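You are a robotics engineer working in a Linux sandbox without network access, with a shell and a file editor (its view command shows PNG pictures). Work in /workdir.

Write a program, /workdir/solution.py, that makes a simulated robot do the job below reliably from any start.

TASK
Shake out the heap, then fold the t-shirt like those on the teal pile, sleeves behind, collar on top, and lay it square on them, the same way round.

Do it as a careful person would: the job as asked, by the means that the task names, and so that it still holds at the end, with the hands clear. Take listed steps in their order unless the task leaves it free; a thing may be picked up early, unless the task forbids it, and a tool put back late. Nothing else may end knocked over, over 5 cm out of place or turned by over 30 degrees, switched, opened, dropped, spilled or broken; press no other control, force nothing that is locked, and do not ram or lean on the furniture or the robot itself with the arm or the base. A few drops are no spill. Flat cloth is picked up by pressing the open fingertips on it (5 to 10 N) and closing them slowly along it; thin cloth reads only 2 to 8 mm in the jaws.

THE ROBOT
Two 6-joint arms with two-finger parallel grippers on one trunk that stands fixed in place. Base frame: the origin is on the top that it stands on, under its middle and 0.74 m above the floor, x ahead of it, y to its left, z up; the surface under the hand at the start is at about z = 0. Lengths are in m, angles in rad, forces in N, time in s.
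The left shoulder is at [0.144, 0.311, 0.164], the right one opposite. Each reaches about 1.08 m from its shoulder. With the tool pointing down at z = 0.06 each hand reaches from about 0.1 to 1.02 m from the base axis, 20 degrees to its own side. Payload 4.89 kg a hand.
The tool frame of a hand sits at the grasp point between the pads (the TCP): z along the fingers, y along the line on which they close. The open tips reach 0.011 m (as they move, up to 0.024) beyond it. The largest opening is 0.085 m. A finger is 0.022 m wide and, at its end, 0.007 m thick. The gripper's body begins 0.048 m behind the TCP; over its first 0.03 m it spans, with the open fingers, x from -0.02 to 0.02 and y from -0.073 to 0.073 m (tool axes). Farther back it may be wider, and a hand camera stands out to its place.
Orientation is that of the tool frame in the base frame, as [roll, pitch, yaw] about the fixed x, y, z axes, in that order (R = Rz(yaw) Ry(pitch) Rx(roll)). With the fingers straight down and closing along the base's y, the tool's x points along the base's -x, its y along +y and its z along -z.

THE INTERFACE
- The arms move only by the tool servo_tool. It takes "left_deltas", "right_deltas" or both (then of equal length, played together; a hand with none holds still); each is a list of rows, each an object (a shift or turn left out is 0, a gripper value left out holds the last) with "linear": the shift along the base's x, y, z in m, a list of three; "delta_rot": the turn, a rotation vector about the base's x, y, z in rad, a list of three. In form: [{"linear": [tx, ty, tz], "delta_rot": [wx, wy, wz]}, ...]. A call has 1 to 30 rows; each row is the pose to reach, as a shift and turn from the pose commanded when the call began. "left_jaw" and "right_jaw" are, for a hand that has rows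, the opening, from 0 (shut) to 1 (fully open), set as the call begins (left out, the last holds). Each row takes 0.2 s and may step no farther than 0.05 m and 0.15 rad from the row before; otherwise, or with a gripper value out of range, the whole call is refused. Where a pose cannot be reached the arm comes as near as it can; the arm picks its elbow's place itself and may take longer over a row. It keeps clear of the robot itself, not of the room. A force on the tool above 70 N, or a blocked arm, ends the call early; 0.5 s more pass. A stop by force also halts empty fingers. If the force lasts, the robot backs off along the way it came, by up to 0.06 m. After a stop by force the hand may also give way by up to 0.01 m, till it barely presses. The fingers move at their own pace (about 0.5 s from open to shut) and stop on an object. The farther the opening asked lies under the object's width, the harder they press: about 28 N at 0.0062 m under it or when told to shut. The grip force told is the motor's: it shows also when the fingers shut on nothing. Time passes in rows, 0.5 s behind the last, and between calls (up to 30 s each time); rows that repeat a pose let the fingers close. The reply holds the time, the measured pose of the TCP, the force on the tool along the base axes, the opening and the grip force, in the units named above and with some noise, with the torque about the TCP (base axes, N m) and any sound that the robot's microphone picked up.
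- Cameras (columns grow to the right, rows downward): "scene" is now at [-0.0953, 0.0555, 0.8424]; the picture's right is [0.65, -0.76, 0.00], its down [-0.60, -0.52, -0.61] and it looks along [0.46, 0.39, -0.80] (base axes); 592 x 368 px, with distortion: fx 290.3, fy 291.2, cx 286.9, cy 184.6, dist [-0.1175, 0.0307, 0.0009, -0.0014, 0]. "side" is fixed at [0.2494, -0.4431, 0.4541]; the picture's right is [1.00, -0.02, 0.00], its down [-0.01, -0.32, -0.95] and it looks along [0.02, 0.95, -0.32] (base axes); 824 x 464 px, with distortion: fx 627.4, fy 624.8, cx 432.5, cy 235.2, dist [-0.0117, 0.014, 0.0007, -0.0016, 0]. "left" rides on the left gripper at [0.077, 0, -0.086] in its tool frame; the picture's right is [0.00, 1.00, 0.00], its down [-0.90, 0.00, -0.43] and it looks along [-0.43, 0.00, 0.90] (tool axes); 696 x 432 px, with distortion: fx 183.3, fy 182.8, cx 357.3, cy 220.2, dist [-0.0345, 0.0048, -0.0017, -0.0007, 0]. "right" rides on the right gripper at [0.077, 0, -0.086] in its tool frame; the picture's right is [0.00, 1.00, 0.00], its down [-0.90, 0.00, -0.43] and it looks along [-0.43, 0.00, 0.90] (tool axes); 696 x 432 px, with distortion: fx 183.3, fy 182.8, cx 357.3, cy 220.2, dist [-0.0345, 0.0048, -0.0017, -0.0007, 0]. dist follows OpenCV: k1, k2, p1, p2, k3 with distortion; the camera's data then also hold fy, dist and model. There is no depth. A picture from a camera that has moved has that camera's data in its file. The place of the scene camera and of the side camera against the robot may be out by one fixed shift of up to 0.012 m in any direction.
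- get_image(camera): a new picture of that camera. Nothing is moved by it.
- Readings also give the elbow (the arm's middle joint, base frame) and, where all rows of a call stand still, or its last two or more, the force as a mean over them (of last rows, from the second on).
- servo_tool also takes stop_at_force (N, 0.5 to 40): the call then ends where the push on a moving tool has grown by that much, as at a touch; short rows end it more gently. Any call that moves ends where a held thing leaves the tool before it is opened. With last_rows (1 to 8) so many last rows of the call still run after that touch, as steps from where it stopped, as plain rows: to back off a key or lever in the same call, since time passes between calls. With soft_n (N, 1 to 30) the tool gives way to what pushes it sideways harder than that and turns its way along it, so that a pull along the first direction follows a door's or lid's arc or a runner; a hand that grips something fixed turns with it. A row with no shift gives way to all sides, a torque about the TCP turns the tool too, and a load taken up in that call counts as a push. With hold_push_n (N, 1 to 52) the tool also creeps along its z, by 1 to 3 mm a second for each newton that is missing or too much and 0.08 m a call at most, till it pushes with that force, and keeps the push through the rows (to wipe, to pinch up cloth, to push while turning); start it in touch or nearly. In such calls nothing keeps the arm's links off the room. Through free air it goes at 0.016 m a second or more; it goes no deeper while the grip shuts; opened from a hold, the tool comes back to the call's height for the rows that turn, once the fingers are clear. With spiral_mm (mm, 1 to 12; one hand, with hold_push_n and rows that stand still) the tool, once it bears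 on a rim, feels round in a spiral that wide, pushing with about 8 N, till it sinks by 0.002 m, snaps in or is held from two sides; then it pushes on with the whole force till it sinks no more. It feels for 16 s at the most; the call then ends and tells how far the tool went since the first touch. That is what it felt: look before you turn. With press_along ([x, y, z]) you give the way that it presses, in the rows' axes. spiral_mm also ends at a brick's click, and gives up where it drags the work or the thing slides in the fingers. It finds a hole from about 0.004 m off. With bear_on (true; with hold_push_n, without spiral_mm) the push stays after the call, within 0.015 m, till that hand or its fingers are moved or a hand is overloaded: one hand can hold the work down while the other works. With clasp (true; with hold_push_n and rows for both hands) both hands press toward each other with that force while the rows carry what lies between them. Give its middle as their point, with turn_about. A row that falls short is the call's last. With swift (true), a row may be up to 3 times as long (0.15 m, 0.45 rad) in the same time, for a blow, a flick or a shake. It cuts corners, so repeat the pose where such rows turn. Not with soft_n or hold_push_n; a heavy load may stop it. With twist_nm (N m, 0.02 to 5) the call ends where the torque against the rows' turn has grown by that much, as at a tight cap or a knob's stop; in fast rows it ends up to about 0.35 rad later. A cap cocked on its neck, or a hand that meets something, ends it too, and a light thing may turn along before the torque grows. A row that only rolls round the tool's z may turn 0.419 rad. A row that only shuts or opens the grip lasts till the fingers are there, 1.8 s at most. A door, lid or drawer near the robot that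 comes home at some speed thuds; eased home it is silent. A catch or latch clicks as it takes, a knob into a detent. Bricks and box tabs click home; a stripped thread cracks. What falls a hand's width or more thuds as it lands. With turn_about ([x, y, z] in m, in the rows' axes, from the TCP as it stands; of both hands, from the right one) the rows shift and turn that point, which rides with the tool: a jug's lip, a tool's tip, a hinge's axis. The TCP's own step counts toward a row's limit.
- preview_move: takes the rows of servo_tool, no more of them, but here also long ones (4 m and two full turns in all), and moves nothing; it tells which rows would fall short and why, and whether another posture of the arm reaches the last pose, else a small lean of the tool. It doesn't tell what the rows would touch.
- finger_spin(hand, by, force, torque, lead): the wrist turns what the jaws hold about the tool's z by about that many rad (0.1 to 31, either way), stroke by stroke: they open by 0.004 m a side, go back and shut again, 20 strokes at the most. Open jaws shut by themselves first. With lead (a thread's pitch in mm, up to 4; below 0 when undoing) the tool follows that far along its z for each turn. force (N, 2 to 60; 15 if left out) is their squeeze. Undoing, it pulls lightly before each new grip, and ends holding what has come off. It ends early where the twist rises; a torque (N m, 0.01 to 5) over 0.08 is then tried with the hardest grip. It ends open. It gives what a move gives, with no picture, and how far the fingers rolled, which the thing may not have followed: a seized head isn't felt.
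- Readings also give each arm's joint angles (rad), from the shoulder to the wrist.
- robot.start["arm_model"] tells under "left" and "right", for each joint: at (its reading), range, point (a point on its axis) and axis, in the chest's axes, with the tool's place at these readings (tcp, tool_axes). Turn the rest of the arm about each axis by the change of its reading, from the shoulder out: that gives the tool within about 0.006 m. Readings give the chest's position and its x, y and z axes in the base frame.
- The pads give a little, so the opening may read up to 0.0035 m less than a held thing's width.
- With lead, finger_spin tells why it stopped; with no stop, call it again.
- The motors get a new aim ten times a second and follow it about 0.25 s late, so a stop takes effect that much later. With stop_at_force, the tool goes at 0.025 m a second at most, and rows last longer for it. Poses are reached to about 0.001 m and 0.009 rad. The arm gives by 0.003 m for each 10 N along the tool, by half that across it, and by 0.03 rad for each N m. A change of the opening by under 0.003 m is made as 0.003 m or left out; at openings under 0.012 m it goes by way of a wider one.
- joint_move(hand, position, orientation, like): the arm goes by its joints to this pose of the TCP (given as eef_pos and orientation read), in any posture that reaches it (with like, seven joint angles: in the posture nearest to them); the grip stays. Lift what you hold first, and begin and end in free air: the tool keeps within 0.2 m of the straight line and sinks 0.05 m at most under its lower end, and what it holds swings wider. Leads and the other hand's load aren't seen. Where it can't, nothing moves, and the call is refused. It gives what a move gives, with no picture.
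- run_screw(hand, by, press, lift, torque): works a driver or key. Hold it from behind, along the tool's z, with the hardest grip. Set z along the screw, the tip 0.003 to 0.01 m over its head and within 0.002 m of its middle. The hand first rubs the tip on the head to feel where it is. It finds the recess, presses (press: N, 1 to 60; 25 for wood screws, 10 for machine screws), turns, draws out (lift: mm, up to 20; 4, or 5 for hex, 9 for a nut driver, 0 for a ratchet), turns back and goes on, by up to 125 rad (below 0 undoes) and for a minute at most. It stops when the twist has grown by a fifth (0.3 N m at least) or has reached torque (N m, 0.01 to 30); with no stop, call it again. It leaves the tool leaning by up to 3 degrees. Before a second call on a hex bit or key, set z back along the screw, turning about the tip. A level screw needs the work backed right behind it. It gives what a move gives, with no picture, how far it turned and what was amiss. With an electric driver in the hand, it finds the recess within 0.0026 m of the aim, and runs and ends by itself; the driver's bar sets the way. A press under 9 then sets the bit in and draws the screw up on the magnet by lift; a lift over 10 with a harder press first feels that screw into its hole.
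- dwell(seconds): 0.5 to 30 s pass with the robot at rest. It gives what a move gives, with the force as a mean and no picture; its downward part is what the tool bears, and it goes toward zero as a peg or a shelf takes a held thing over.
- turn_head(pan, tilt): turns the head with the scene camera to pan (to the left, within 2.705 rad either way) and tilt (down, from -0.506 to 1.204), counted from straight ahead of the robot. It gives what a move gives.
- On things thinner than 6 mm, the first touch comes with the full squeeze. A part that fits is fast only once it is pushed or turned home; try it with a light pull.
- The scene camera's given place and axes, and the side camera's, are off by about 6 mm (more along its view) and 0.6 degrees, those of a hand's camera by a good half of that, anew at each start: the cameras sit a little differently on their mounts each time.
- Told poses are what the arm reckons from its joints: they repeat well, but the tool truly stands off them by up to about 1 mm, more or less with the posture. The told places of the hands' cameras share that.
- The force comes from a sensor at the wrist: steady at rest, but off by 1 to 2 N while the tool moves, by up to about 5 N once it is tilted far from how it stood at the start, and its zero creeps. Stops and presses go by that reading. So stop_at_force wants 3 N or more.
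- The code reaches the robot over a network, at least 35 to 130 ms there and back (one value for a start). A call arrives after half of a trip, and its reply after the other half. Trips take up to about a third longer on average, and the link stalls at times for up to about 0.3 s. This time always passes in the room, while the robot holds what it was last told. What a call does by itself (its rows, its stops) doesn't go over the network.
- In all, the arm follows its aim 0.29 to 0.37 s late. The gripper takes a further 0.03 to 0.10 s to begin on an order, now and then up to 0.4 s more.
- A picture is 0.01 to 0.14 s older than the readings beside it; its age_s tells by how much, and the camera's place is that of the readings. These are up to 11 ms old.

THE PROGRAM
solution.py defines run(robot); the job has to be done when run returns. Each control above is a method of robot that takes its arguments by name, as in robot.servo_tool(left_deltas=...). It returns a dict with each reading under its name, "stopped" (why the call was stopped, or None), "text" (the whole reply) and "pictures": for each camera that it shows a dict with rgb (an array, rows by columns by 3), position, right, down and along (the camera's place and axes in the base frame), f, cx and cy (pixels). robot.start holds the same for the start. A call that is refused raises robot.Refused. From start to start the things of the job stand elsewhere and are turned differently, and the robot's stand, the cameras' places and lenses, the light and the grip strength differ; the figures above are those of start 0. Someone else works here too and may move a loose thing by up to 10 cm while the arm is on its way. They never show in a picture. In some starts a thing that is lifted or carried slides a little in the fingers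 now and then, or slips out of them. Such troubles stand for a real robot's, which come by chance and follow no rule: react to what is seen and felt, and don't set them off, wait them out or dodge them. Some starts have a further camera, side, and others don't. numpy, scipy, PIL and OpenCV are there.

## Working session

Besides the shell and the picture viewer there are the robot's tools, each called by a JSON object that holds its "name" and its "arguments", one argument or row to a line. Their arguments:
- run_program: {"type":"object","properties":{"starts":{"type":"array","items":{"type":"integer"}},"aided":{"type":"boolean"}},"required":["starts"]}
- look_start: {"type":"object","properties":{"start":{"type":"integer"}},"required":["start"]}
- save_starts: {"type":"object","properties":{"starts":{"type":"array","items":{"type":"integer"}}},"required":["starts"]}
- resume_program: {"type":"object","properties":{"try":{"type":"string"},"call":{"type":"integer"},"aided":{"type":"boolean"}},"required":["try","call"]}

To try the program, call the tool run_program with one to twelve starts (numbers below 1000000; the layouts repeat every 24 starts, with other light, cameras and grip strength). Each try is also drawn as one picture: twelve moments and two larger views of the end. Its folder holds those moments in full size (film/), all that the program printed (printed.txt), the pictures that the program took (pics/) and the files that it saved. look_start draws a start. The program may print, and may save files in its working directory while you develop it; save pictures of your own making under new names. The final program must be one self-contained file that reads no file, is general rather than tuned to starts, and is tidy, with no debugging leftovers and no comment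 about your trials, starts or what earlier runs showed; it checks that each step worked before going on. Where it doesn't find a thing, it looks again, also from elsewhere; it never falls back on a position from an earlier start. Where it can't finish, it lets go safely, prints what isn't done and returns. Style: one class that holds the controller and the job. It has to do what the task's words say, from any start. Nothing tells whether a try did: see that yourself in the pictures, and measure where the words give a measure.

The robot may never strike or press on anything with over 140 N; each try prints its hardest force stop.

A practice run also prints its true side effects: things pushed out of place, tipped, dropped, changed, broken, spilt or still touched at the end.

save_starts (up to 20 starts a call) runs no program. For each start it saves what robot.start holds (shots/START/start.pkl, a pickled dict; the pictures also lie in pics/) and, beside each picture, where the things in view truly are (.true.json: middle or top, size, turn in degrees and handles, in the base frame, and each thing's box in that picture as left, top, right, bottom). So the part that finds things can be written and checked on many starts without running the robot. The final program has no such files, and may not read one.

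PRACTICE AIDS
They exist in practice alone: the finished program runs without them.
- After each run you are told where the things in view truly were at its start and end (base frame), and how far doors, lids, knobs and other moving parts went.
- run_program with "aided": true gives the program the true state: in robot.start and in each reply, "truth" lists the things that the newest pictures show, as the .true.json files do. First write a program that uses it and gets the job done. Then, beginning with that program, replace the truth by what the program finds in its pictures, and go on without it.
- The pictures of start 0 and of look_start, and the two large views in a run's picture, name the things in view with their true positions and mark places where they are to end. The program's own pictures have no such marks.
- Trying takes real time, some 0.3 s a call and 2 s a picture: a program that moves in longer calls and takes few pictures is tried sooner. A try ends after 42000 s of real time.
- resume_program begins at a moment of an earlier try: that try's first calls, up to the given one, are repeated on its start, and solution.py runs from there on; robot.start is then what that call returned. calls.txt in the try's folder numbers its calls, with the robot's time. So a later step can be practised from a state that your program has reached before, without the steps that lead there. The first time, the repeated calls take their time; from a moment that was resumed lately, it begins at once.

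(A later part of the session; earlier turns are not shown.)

View /workdir/view/a.png

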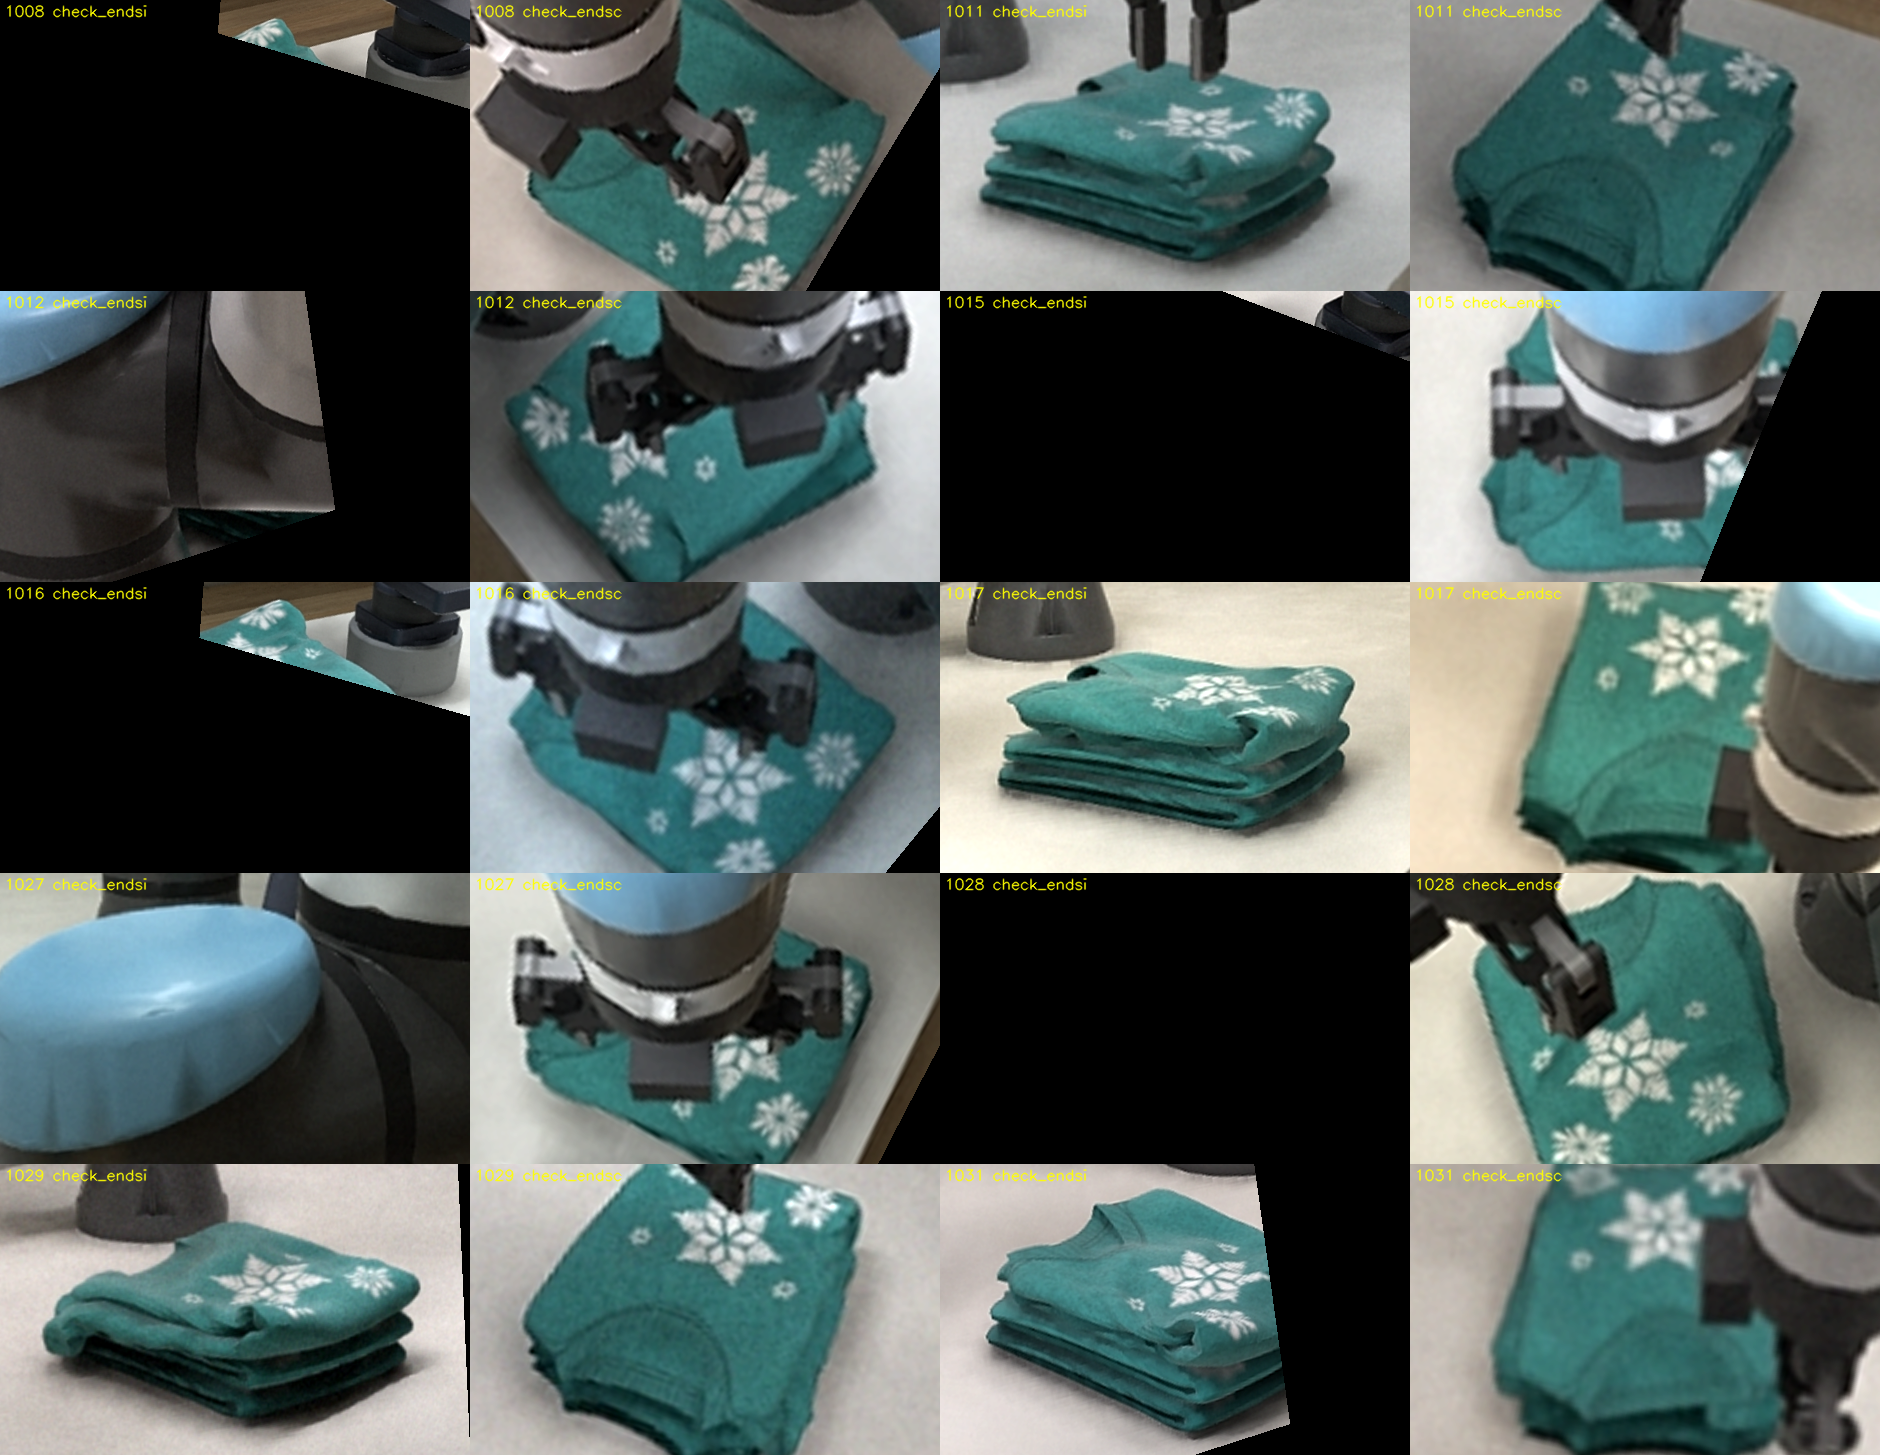

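View /workdir/view/b.png

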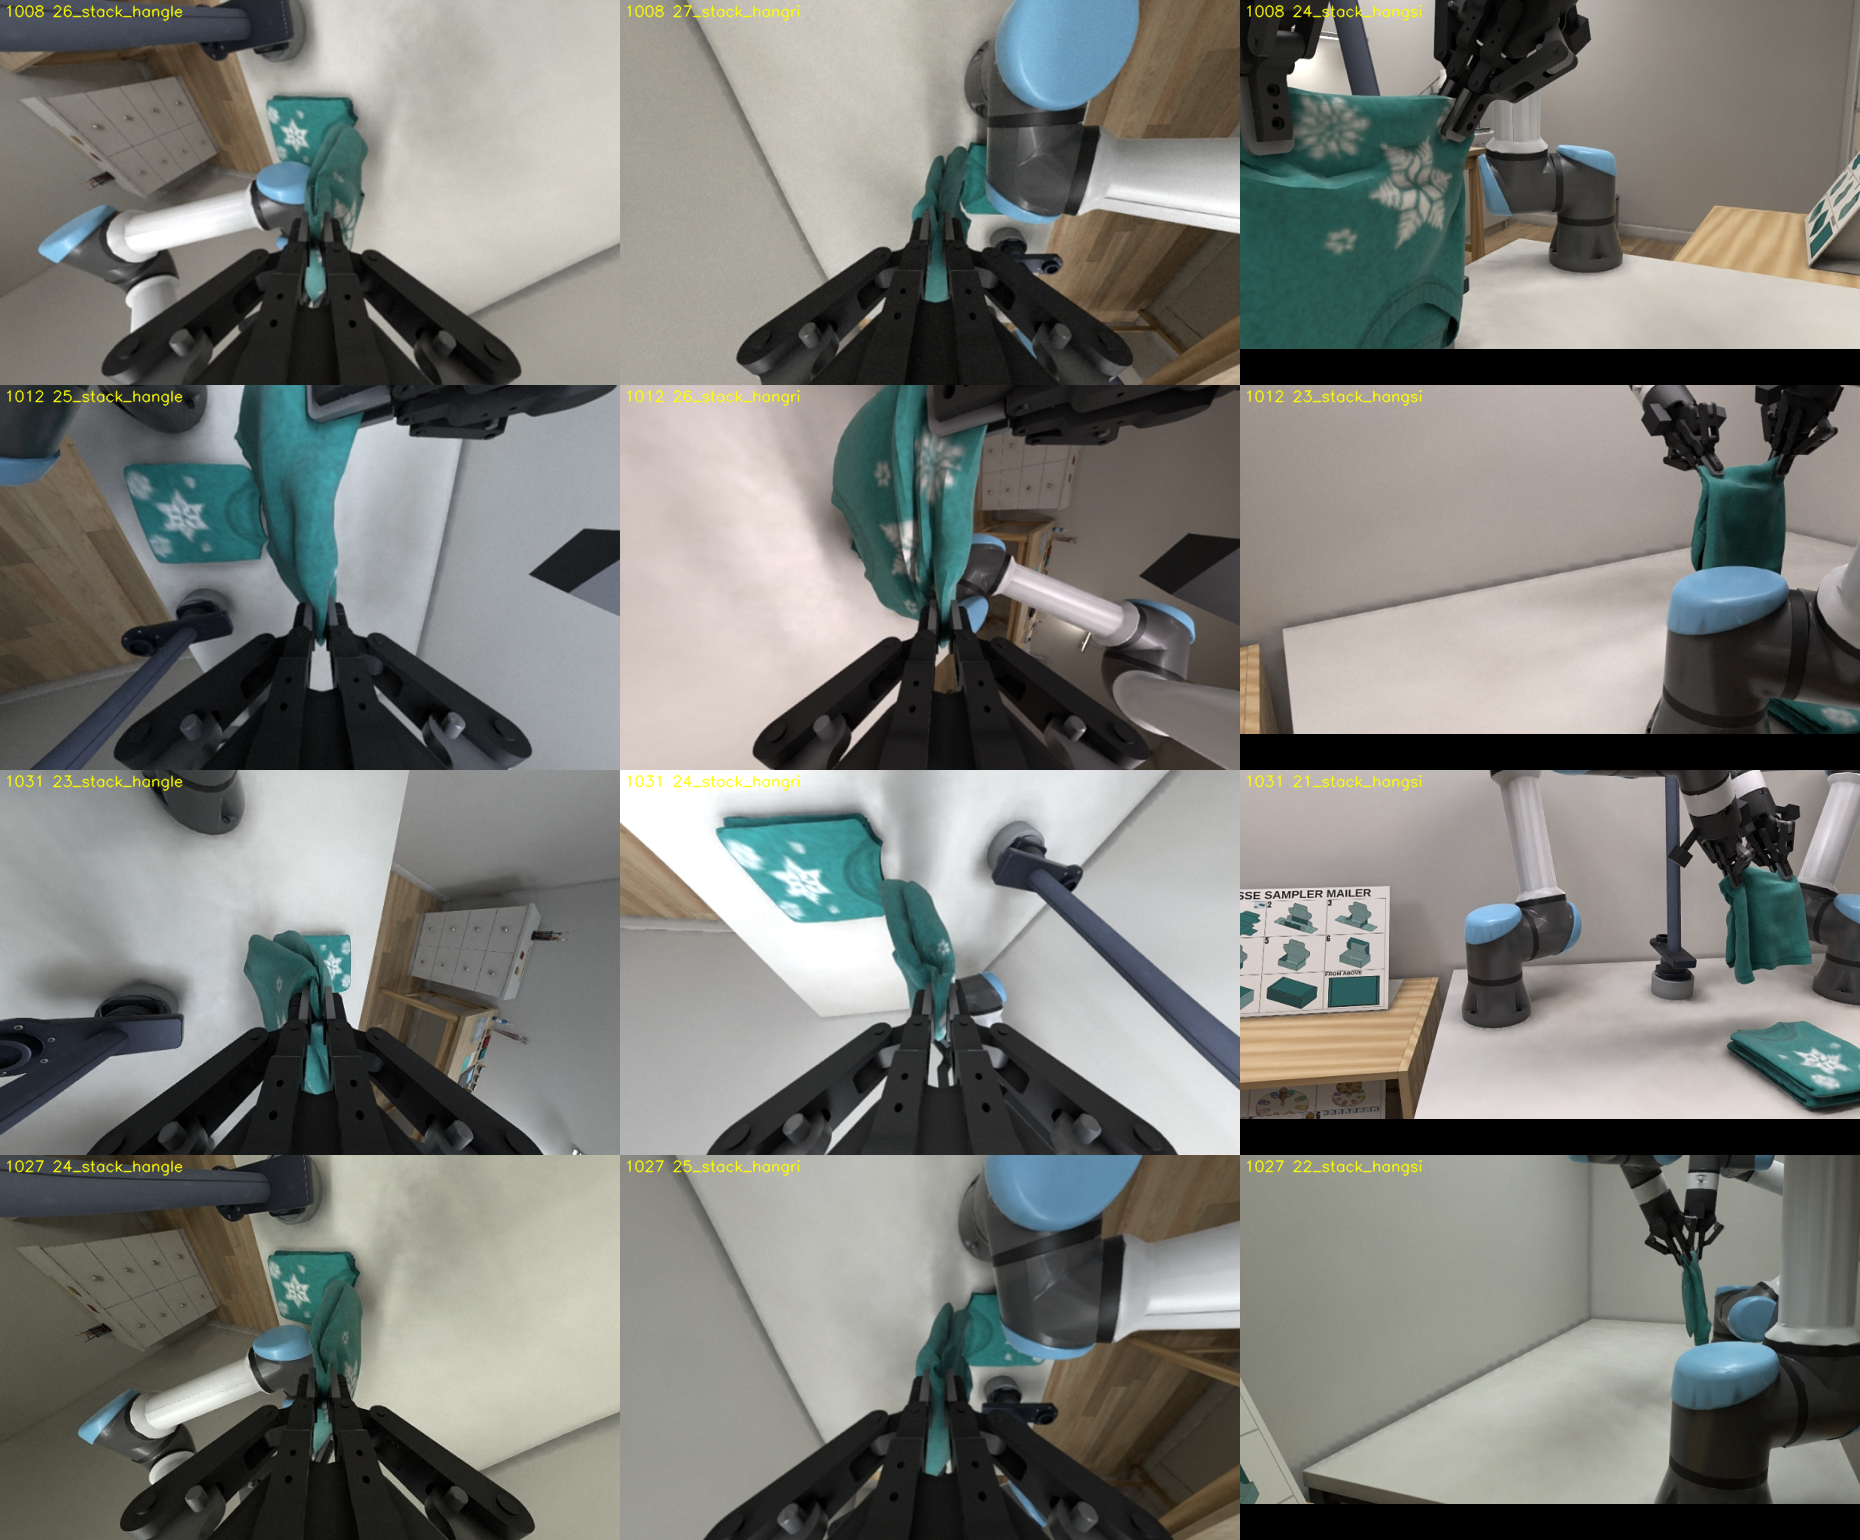

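```bash
cd /workdir && wc -l src/*.py && cat src/a_model.py
```

```text
  189 src/a_model.py
  338 src/b_see.py
  182 src/c_move.py
  255 src/d_plan.py
  232 src/e_job.py
   72 src/z_dev.py
    5 src/zz_var.py
 1273 total
"""Shakes out a t-shirt, folds it like those on the pile and lays it square on them."""
from contextlib import suppress
from functools import partial

import cv2
import numpy as np
from scipy import ndimage, optimize, stats
from scipy.spatial.transform import Rotation

HANDS = ("left", "right")
OTHER = {"left": "right", "right": "left"}
SIDE = {"left": 1.0, "right": -1.0}
SHOULDER = np.array([0.06, 0.42, 0.164])    # where the left arm's first two axes meet
TIP = 0.024                                 # from the TCP to the shut fingertips
HOVER = np.array([0, 0, 0.085, 0, 0, 0])    # from a pinch to the pose that it is approached from
CELL = 0.002                                # grid of the plan views
WIDTH = 0.315                               # the shirt's body lying flat
PACKET = 0.014                              # thickness of the folded shirt
INSET = 0.019                               # from an edge of the cloth to its pinch
TOUCH = -0.002                              # height of the tips' pose where open fingers bear on cloth
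FOOTINGS = (((0.06, 0.42), 0.075), ((0.06, -0.42), 0.075), ((0.0, 0.0), 0.06))  # the robot on the table
BEND = np.array([0.012, 0.005])             # cloth that a side fold takes up at the sleeve and at the hem
SPRING = np.array([0.007, 0.01])            # how much wider the folded shirt grows there when it is carried
DRAG = {1: (0.012, 0.02), -1: (0.017, 0.02)}  # how far shutting fingers draw the shirt toward them there, by side

# Half of the flat shirt's outline, as (distance from the collar, distance from the centre line).
PATTERN = np.array([(0.008, 0), (0, 0.047), (0.115, 0.255), (0.185, 0.205), (0.175, 0.157), (0.44, 0.157), (0.44, 0)])

# How the shirt hangs from two hands, as (distance between them when it is taut, length that hangs down).
BY_CUFFS, BY_CORNERS, BY_SHOULDERS = (0.39, 0.34), (0.3, 0.44), (0.13, 0.44)

# Ways up and down for hanging cloth, as (distance along the way, height).
LIFT_BY_HEM = ((0, TOUCH), (0.05, 0.16), (0.11, 0.33), (0.15, 0.49))
LIFT_BY_FOLD = ((0, TOUCH), (0.035, 0.08), (0.1, 0.16), (0.17, 0.24), (0.18, 0.31))
LAY_BY_HEM = ((-0.47, 0.49), (-0.47, 0.43), (-0.33, 0.27), (-0.235, 0.185), (-0.14, 0.10), (-0.04, 0.03), (0, 0.012))
LAY_BY_FOLD = ((-0.215, 0.27), (-0.21, 0.205), (-0.16, 0.15), (-0.095, 0.092), (-0.04, 0.055), (0, 0.034))
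UNROLL = (0.045, -0.004)

# Spots of the print on a folded shirt, from its middle toward the collar and to the left.
PRINT_SPOTS = np.array([(-0.03, 0), (-0.075, 0.045), (-0.075, -0.045), (-0.01, 0.045), (-0.01, -0.045)])


class ShirtFolder:
    """A hand's pose is [x, y, z, yaw, lean_x, lean_y]: the place of its fingertips, its turn
    about the vertical, and the direction and angle in which the wrist leans over."""

    def __init__(self, robot):
        self.robot = robot
        self.state = robot.start
        self.table = None
        self.pile = None
        self.mounts = {}
        self.place = None       # where the shirt is folded, as (middle, heading of its hem)
        self.shirt = None       # where it should lie now, in the same form
        self.paths = None       # of the hands, while they hold cloth

    # ---------------------------------------------------------------- geometry

    @staticmethod
    def unit(angle):
        return np.stack([np.cos(angle), np.sin(angle)], -1)

    @staticmethod
    def angle(vector):
        return np.arctan2(vector[..., 1], vector[..., 0])

    @staticmethod
    def wrap(angle):
        return (angle + np.pi) % (2 * np.pi) - np.pi

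    def axes(self, heading):
        """Rows: the direction of a heading and the direction to its left."""
        return np.stack([self.unit(heading), self.unit(heading + np.pi / 2)], -2)

    @staticmethod
    def to_segment(points, a, b):
        a, d = np.asarray(a, float), np.subtract(b, a)
        t = np.clip(((points - a) * d).sum(-1) / (d * d).sum(-1), 0, 1)
        return np.linalg.norm(points - a - t[..., None] * d, axis=-1)

    def to_box(self, points, box):
        """Distance in plan from a box (centre, heading, size); negative inside."""
        d = np.abs((points[..., :2] - box["centre"]) @ self.axes(box["heading"]).T) - box["size"] / 2
        return np.linalg.norm(np.maximum(d, 0), axis=-1) + np.minimum(d.max(-1), 0)

    # ---------------------------------------------------------------- model of the robot

    @staticmethod
    def frame(poses):
        """TCP and tool axes (as columns) of poses."""
        flat = poses.reshape(-1, 6)
        c, s, o = np.cos(flat[:, 3]), np.sin(flat[:, 3]), np.zeros(len(flat))
        upright = np.stack([-c, -s, o, -s, c, o, o, o, o - 1], -1).reshape(-1, 3, 3)
        lean = Rotation.from_rotvec(np.stack([-flat[:, 5], flat[:, 4], o], -1)).as_matrix()
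        rot = (lean @ upright).reshape(poses.shape[:-1] + (3, 3))
        return poses[..., :3] - TIP * rot[..., 2], rot

    def pose(self, hand):
        rot = Rotation.from_euler("xyz", self.state[hand + "_orientation"]).as_matrix()
        up = -rot[:, 2]
        lean = up[:2] / np.sinc(np.arccos(min(up[2], 1.0)) / np.pi)
        upright = Rotation.from_rotvec([lean[1], -lean[0], 0]).as_matrix() @ rot
        joints = self.state[hand + "_joint angles"]
        near = SIDE[hand] * (joints[-1] - joints[0])
        yaw = near + self.wrap(self.angle(-upright[:2, 0]) - near)
        return np.r_[self.state[hand + "_eef_pos"] + TIP * rot[:, 2], yaw, lean]

    RADII = np.array([0.062] * 2 + [0.05] * 4 + [0.062] * 3 + [0.042] * 4 + [0.045] * 8
                     + [0.032, 0.032, 0.028, 0.028, 0.025, 0.02, 0.02], "f4")

    def arm(self, hand, poses):
        """Joint angles, the wrist's distance from the base axis, and spheres that fill the arm:
        0-1 shoulder, 2-5 upper arm, 6-8 elbow, 9-12 forearm, 13-16 wrist, 17-27 hand."""
        mirror = np.array([1, SIDE[hand], 1])
        tcp, rot = self.frame(poses)
        tcp, x, y, z = tcp * mirror, rot[..., 0] * mirror, rot[..., 1] * mirror * SIDE[hand], rot[..., 2] * mirror
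        wrist = tcp - 0.242 * z
        radius = np.linalg.norm((wrist - SHOULDER)[..., :2], axis=-1)
        azimuth = self.angle(wrist - SHOULDER) + np.arcsin(np.minimum(0.134 / radius, 1))
        u = np.stack([np.cos(azimuth), np.sin(azimuth), 0 * azimuth], -1)
        v = np.stack([-u[..., 1], u[..., 0], u[..., 2]], -1)
        a = np.cross(z, v)
        a /= np.maximum(np.linalg.norm(a, axis=-1, keepdims=True), 1e-6)
        joint = wrist - 0.1 * a
        out, rise = ((joint - SHOULDER) * u).sum(-1), joint[..., 2] - SHOULDER[2]
        stretch = np.hypot(out, rise)
        q3 = np.arccos(np.clip((stretch ** 2 - 0.425 ** 2 - 0.392 ** 2) / (2 * 0.425 * 0.392), -1, 1))
        q2 = np.arctan2(out, rise) - np.arctan2(0.392 * np.sin(q3), 0.425 + 0.392 * np.cos(q3))
        q5 = np.arccos(np.clip((z * v).sum(-1), -1, 1))
        near = SIDE[hand] * poses[..., 3] - azimuth
        q6 = near + self.wrap(np.arctan2(-(a * y).sum(-1), -(a * x).sum(-1)) - near)
        upper = 0.425 * (np.sin(q2)[..., None] * u + np.cos(q2)[..., None] * [0, 0, 1])
        elbow, knuckle = SHOULDER + upper, joint + 0.134 * v
        spheres = [SHOULDER - k * v for k in (0.08, 0.145)]
        spheres += [SHOULDER + k * upper - 0.138 * v for k in (0.2, 0.4, 0.6, 0.8)]
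        spheres += [elbow - k * v for k in (0.145, 0.08, 0.02)]
        spheres += [elbow + k * (knuckle - elbow) - 0.007 * v for k in (0.2, 0.4, 0.6, 0.8)]
        spheres += [knuckle - k * v for k in (-0.01, 0.06)] + [joint + k * a for k in (-0.015, 0.045)]
        spheres += [tcp - k * z for k in (0.255, 0.2, 0.15, 0.105)]
        spheres += [tcp - 0.07 * z + k * y for k in (-0.035, 0.035)]
        spheres += [tcp - 0.097 * z + 0.078 * x + k * y for k in (-0.012, 0.012)] + [tcp - 0.1 * z - 0.05 * x]
        spheres += [tcp - 0.025 * z + k * y for k in (-0.04, 0.04)]
        joints = {"q1": -azimuth, "q2": q2, "q3": q3, "q5": q5, "q6": q6, "radius": radius, "stretch": stretch}
        return joints, np.stack(spheres, -2) * mirror

    def gap(self, first, a, second, b):
        """Least gap between the spheres a of one set and the spheres b of another."""
        p, q = first[..., a, :], second[..., b, :]
        square = (p * p).sum(-1)[..., :, None] + (q * q).sum(-1)[..., None, :] - 2 * p @ np.swapaxes(q, -1, -2)
        return (np.sqrt(np.maximum(square, 0)) - self.RADII[a, None] - self.RADII[b]).min((-1, -2))

    def slack(self, hand, poses):
        """How far poses keep from the arm's limits, the robot's body and the room; and the spheres."""
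        q, s = self.arm(hand, poses)
        r, part = self.RADII, np.s_
        base = np.array([[0.06, 0.42 * SIDE[hand], 0], [0.06, 0.42 * SIDE[hand], 0.17]])
        limits = [0.2 * (2.9 - abs(q["q1"])), 0.2 * (q["q2"] + 1.55), 0.2 * (2.76 - q["q3"]),
                  0.1 * (1.3 - abs(q["q5"] - np.pi / 2)), 0.2 * (3.0 - abs(q["q6"])),
                  q["radius"] - 0.16, 0.812 - q["stretch"],
                  (self.to_segment(s[..., 13:, :], *base) - r[13:]).min(-1) - 0.105,
                  self.gap(s, part[17:], s, part[:2]) - 0.025, self.gap(s, part[17:], s, part[2:6]) - 0.07,
                  self.gap(s, part[13:17], s, part[:6]) - 0.034,
                  (self.to_segment(s, [0.008, 0, 0], [-0.17, 0, 0.83]) - r).min(-1) - 0.035,
                  (self.to_segment(s[..., 13:, :], [-0.03, 0, 0.06], [0.03, 0, 0.06]) - r[13:]).min(-1) - 0.045,
                  (s[..., 9:26, 2] - r[9:26]).min(-1) + 0.003]
        hanging = s[..., :9, :] - poses[..., None, :3]
        hanging[..., 2] = np.maximum(hanging[..., 2], 0)
        limits.append((np.linalg.norm(hanging, axis=-1) - r[:9]).min(-1) - 0.03)
        if self.table:
            for normal, offset, wall in self.table:
                beyond = s[..., :2] @ normal + r - offset
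                room = -0.015 - beyond if wall else np.maximum(0.18 - beyond, s[..., 2] - r - 0.33)
                limits.append(room[..., 6:].min(-1))
        if self.pile:
            over = s[..., 13:26, 2] - self.pile["top"]
            beside = np.maximum(self.to_box(s[..., 13:26, :], self.pile), 0)
            limits.append((np.hypot(beside, np.maximum(over, 0)) - r[13:26]).min(-1) - 0.005)
            limits.append(np.maximum(self.to_box(poses, self.pile) - 0.04, 5 * (poses[..., 2] - self.pile["top"]) + 0.04))
        return np.min(limits, 0), s

    def apart(self, first, second):
        """The same for the two arms against each other."""
        return np.min([self.gap(first, np.s_[:21], second, np.s_[:]) - 0.034, self.gap(first, np.s_[21:], second, np.s_[:21]) - 0.034,
                       2 * self.gap(first, np.s_[21:], second, np.s_[21:]) - 0.016], 0)

    @staticmethod
    def strain(slack):
        """Cost of a slack: small in the last 2.5 cm, steep beyond the limit."""
        return 0.5 * np.clip(1 - slack / 0.025, 0, 1) ** 2 + np.where(slack < 0, 3 - 400 * slack, 0)
```

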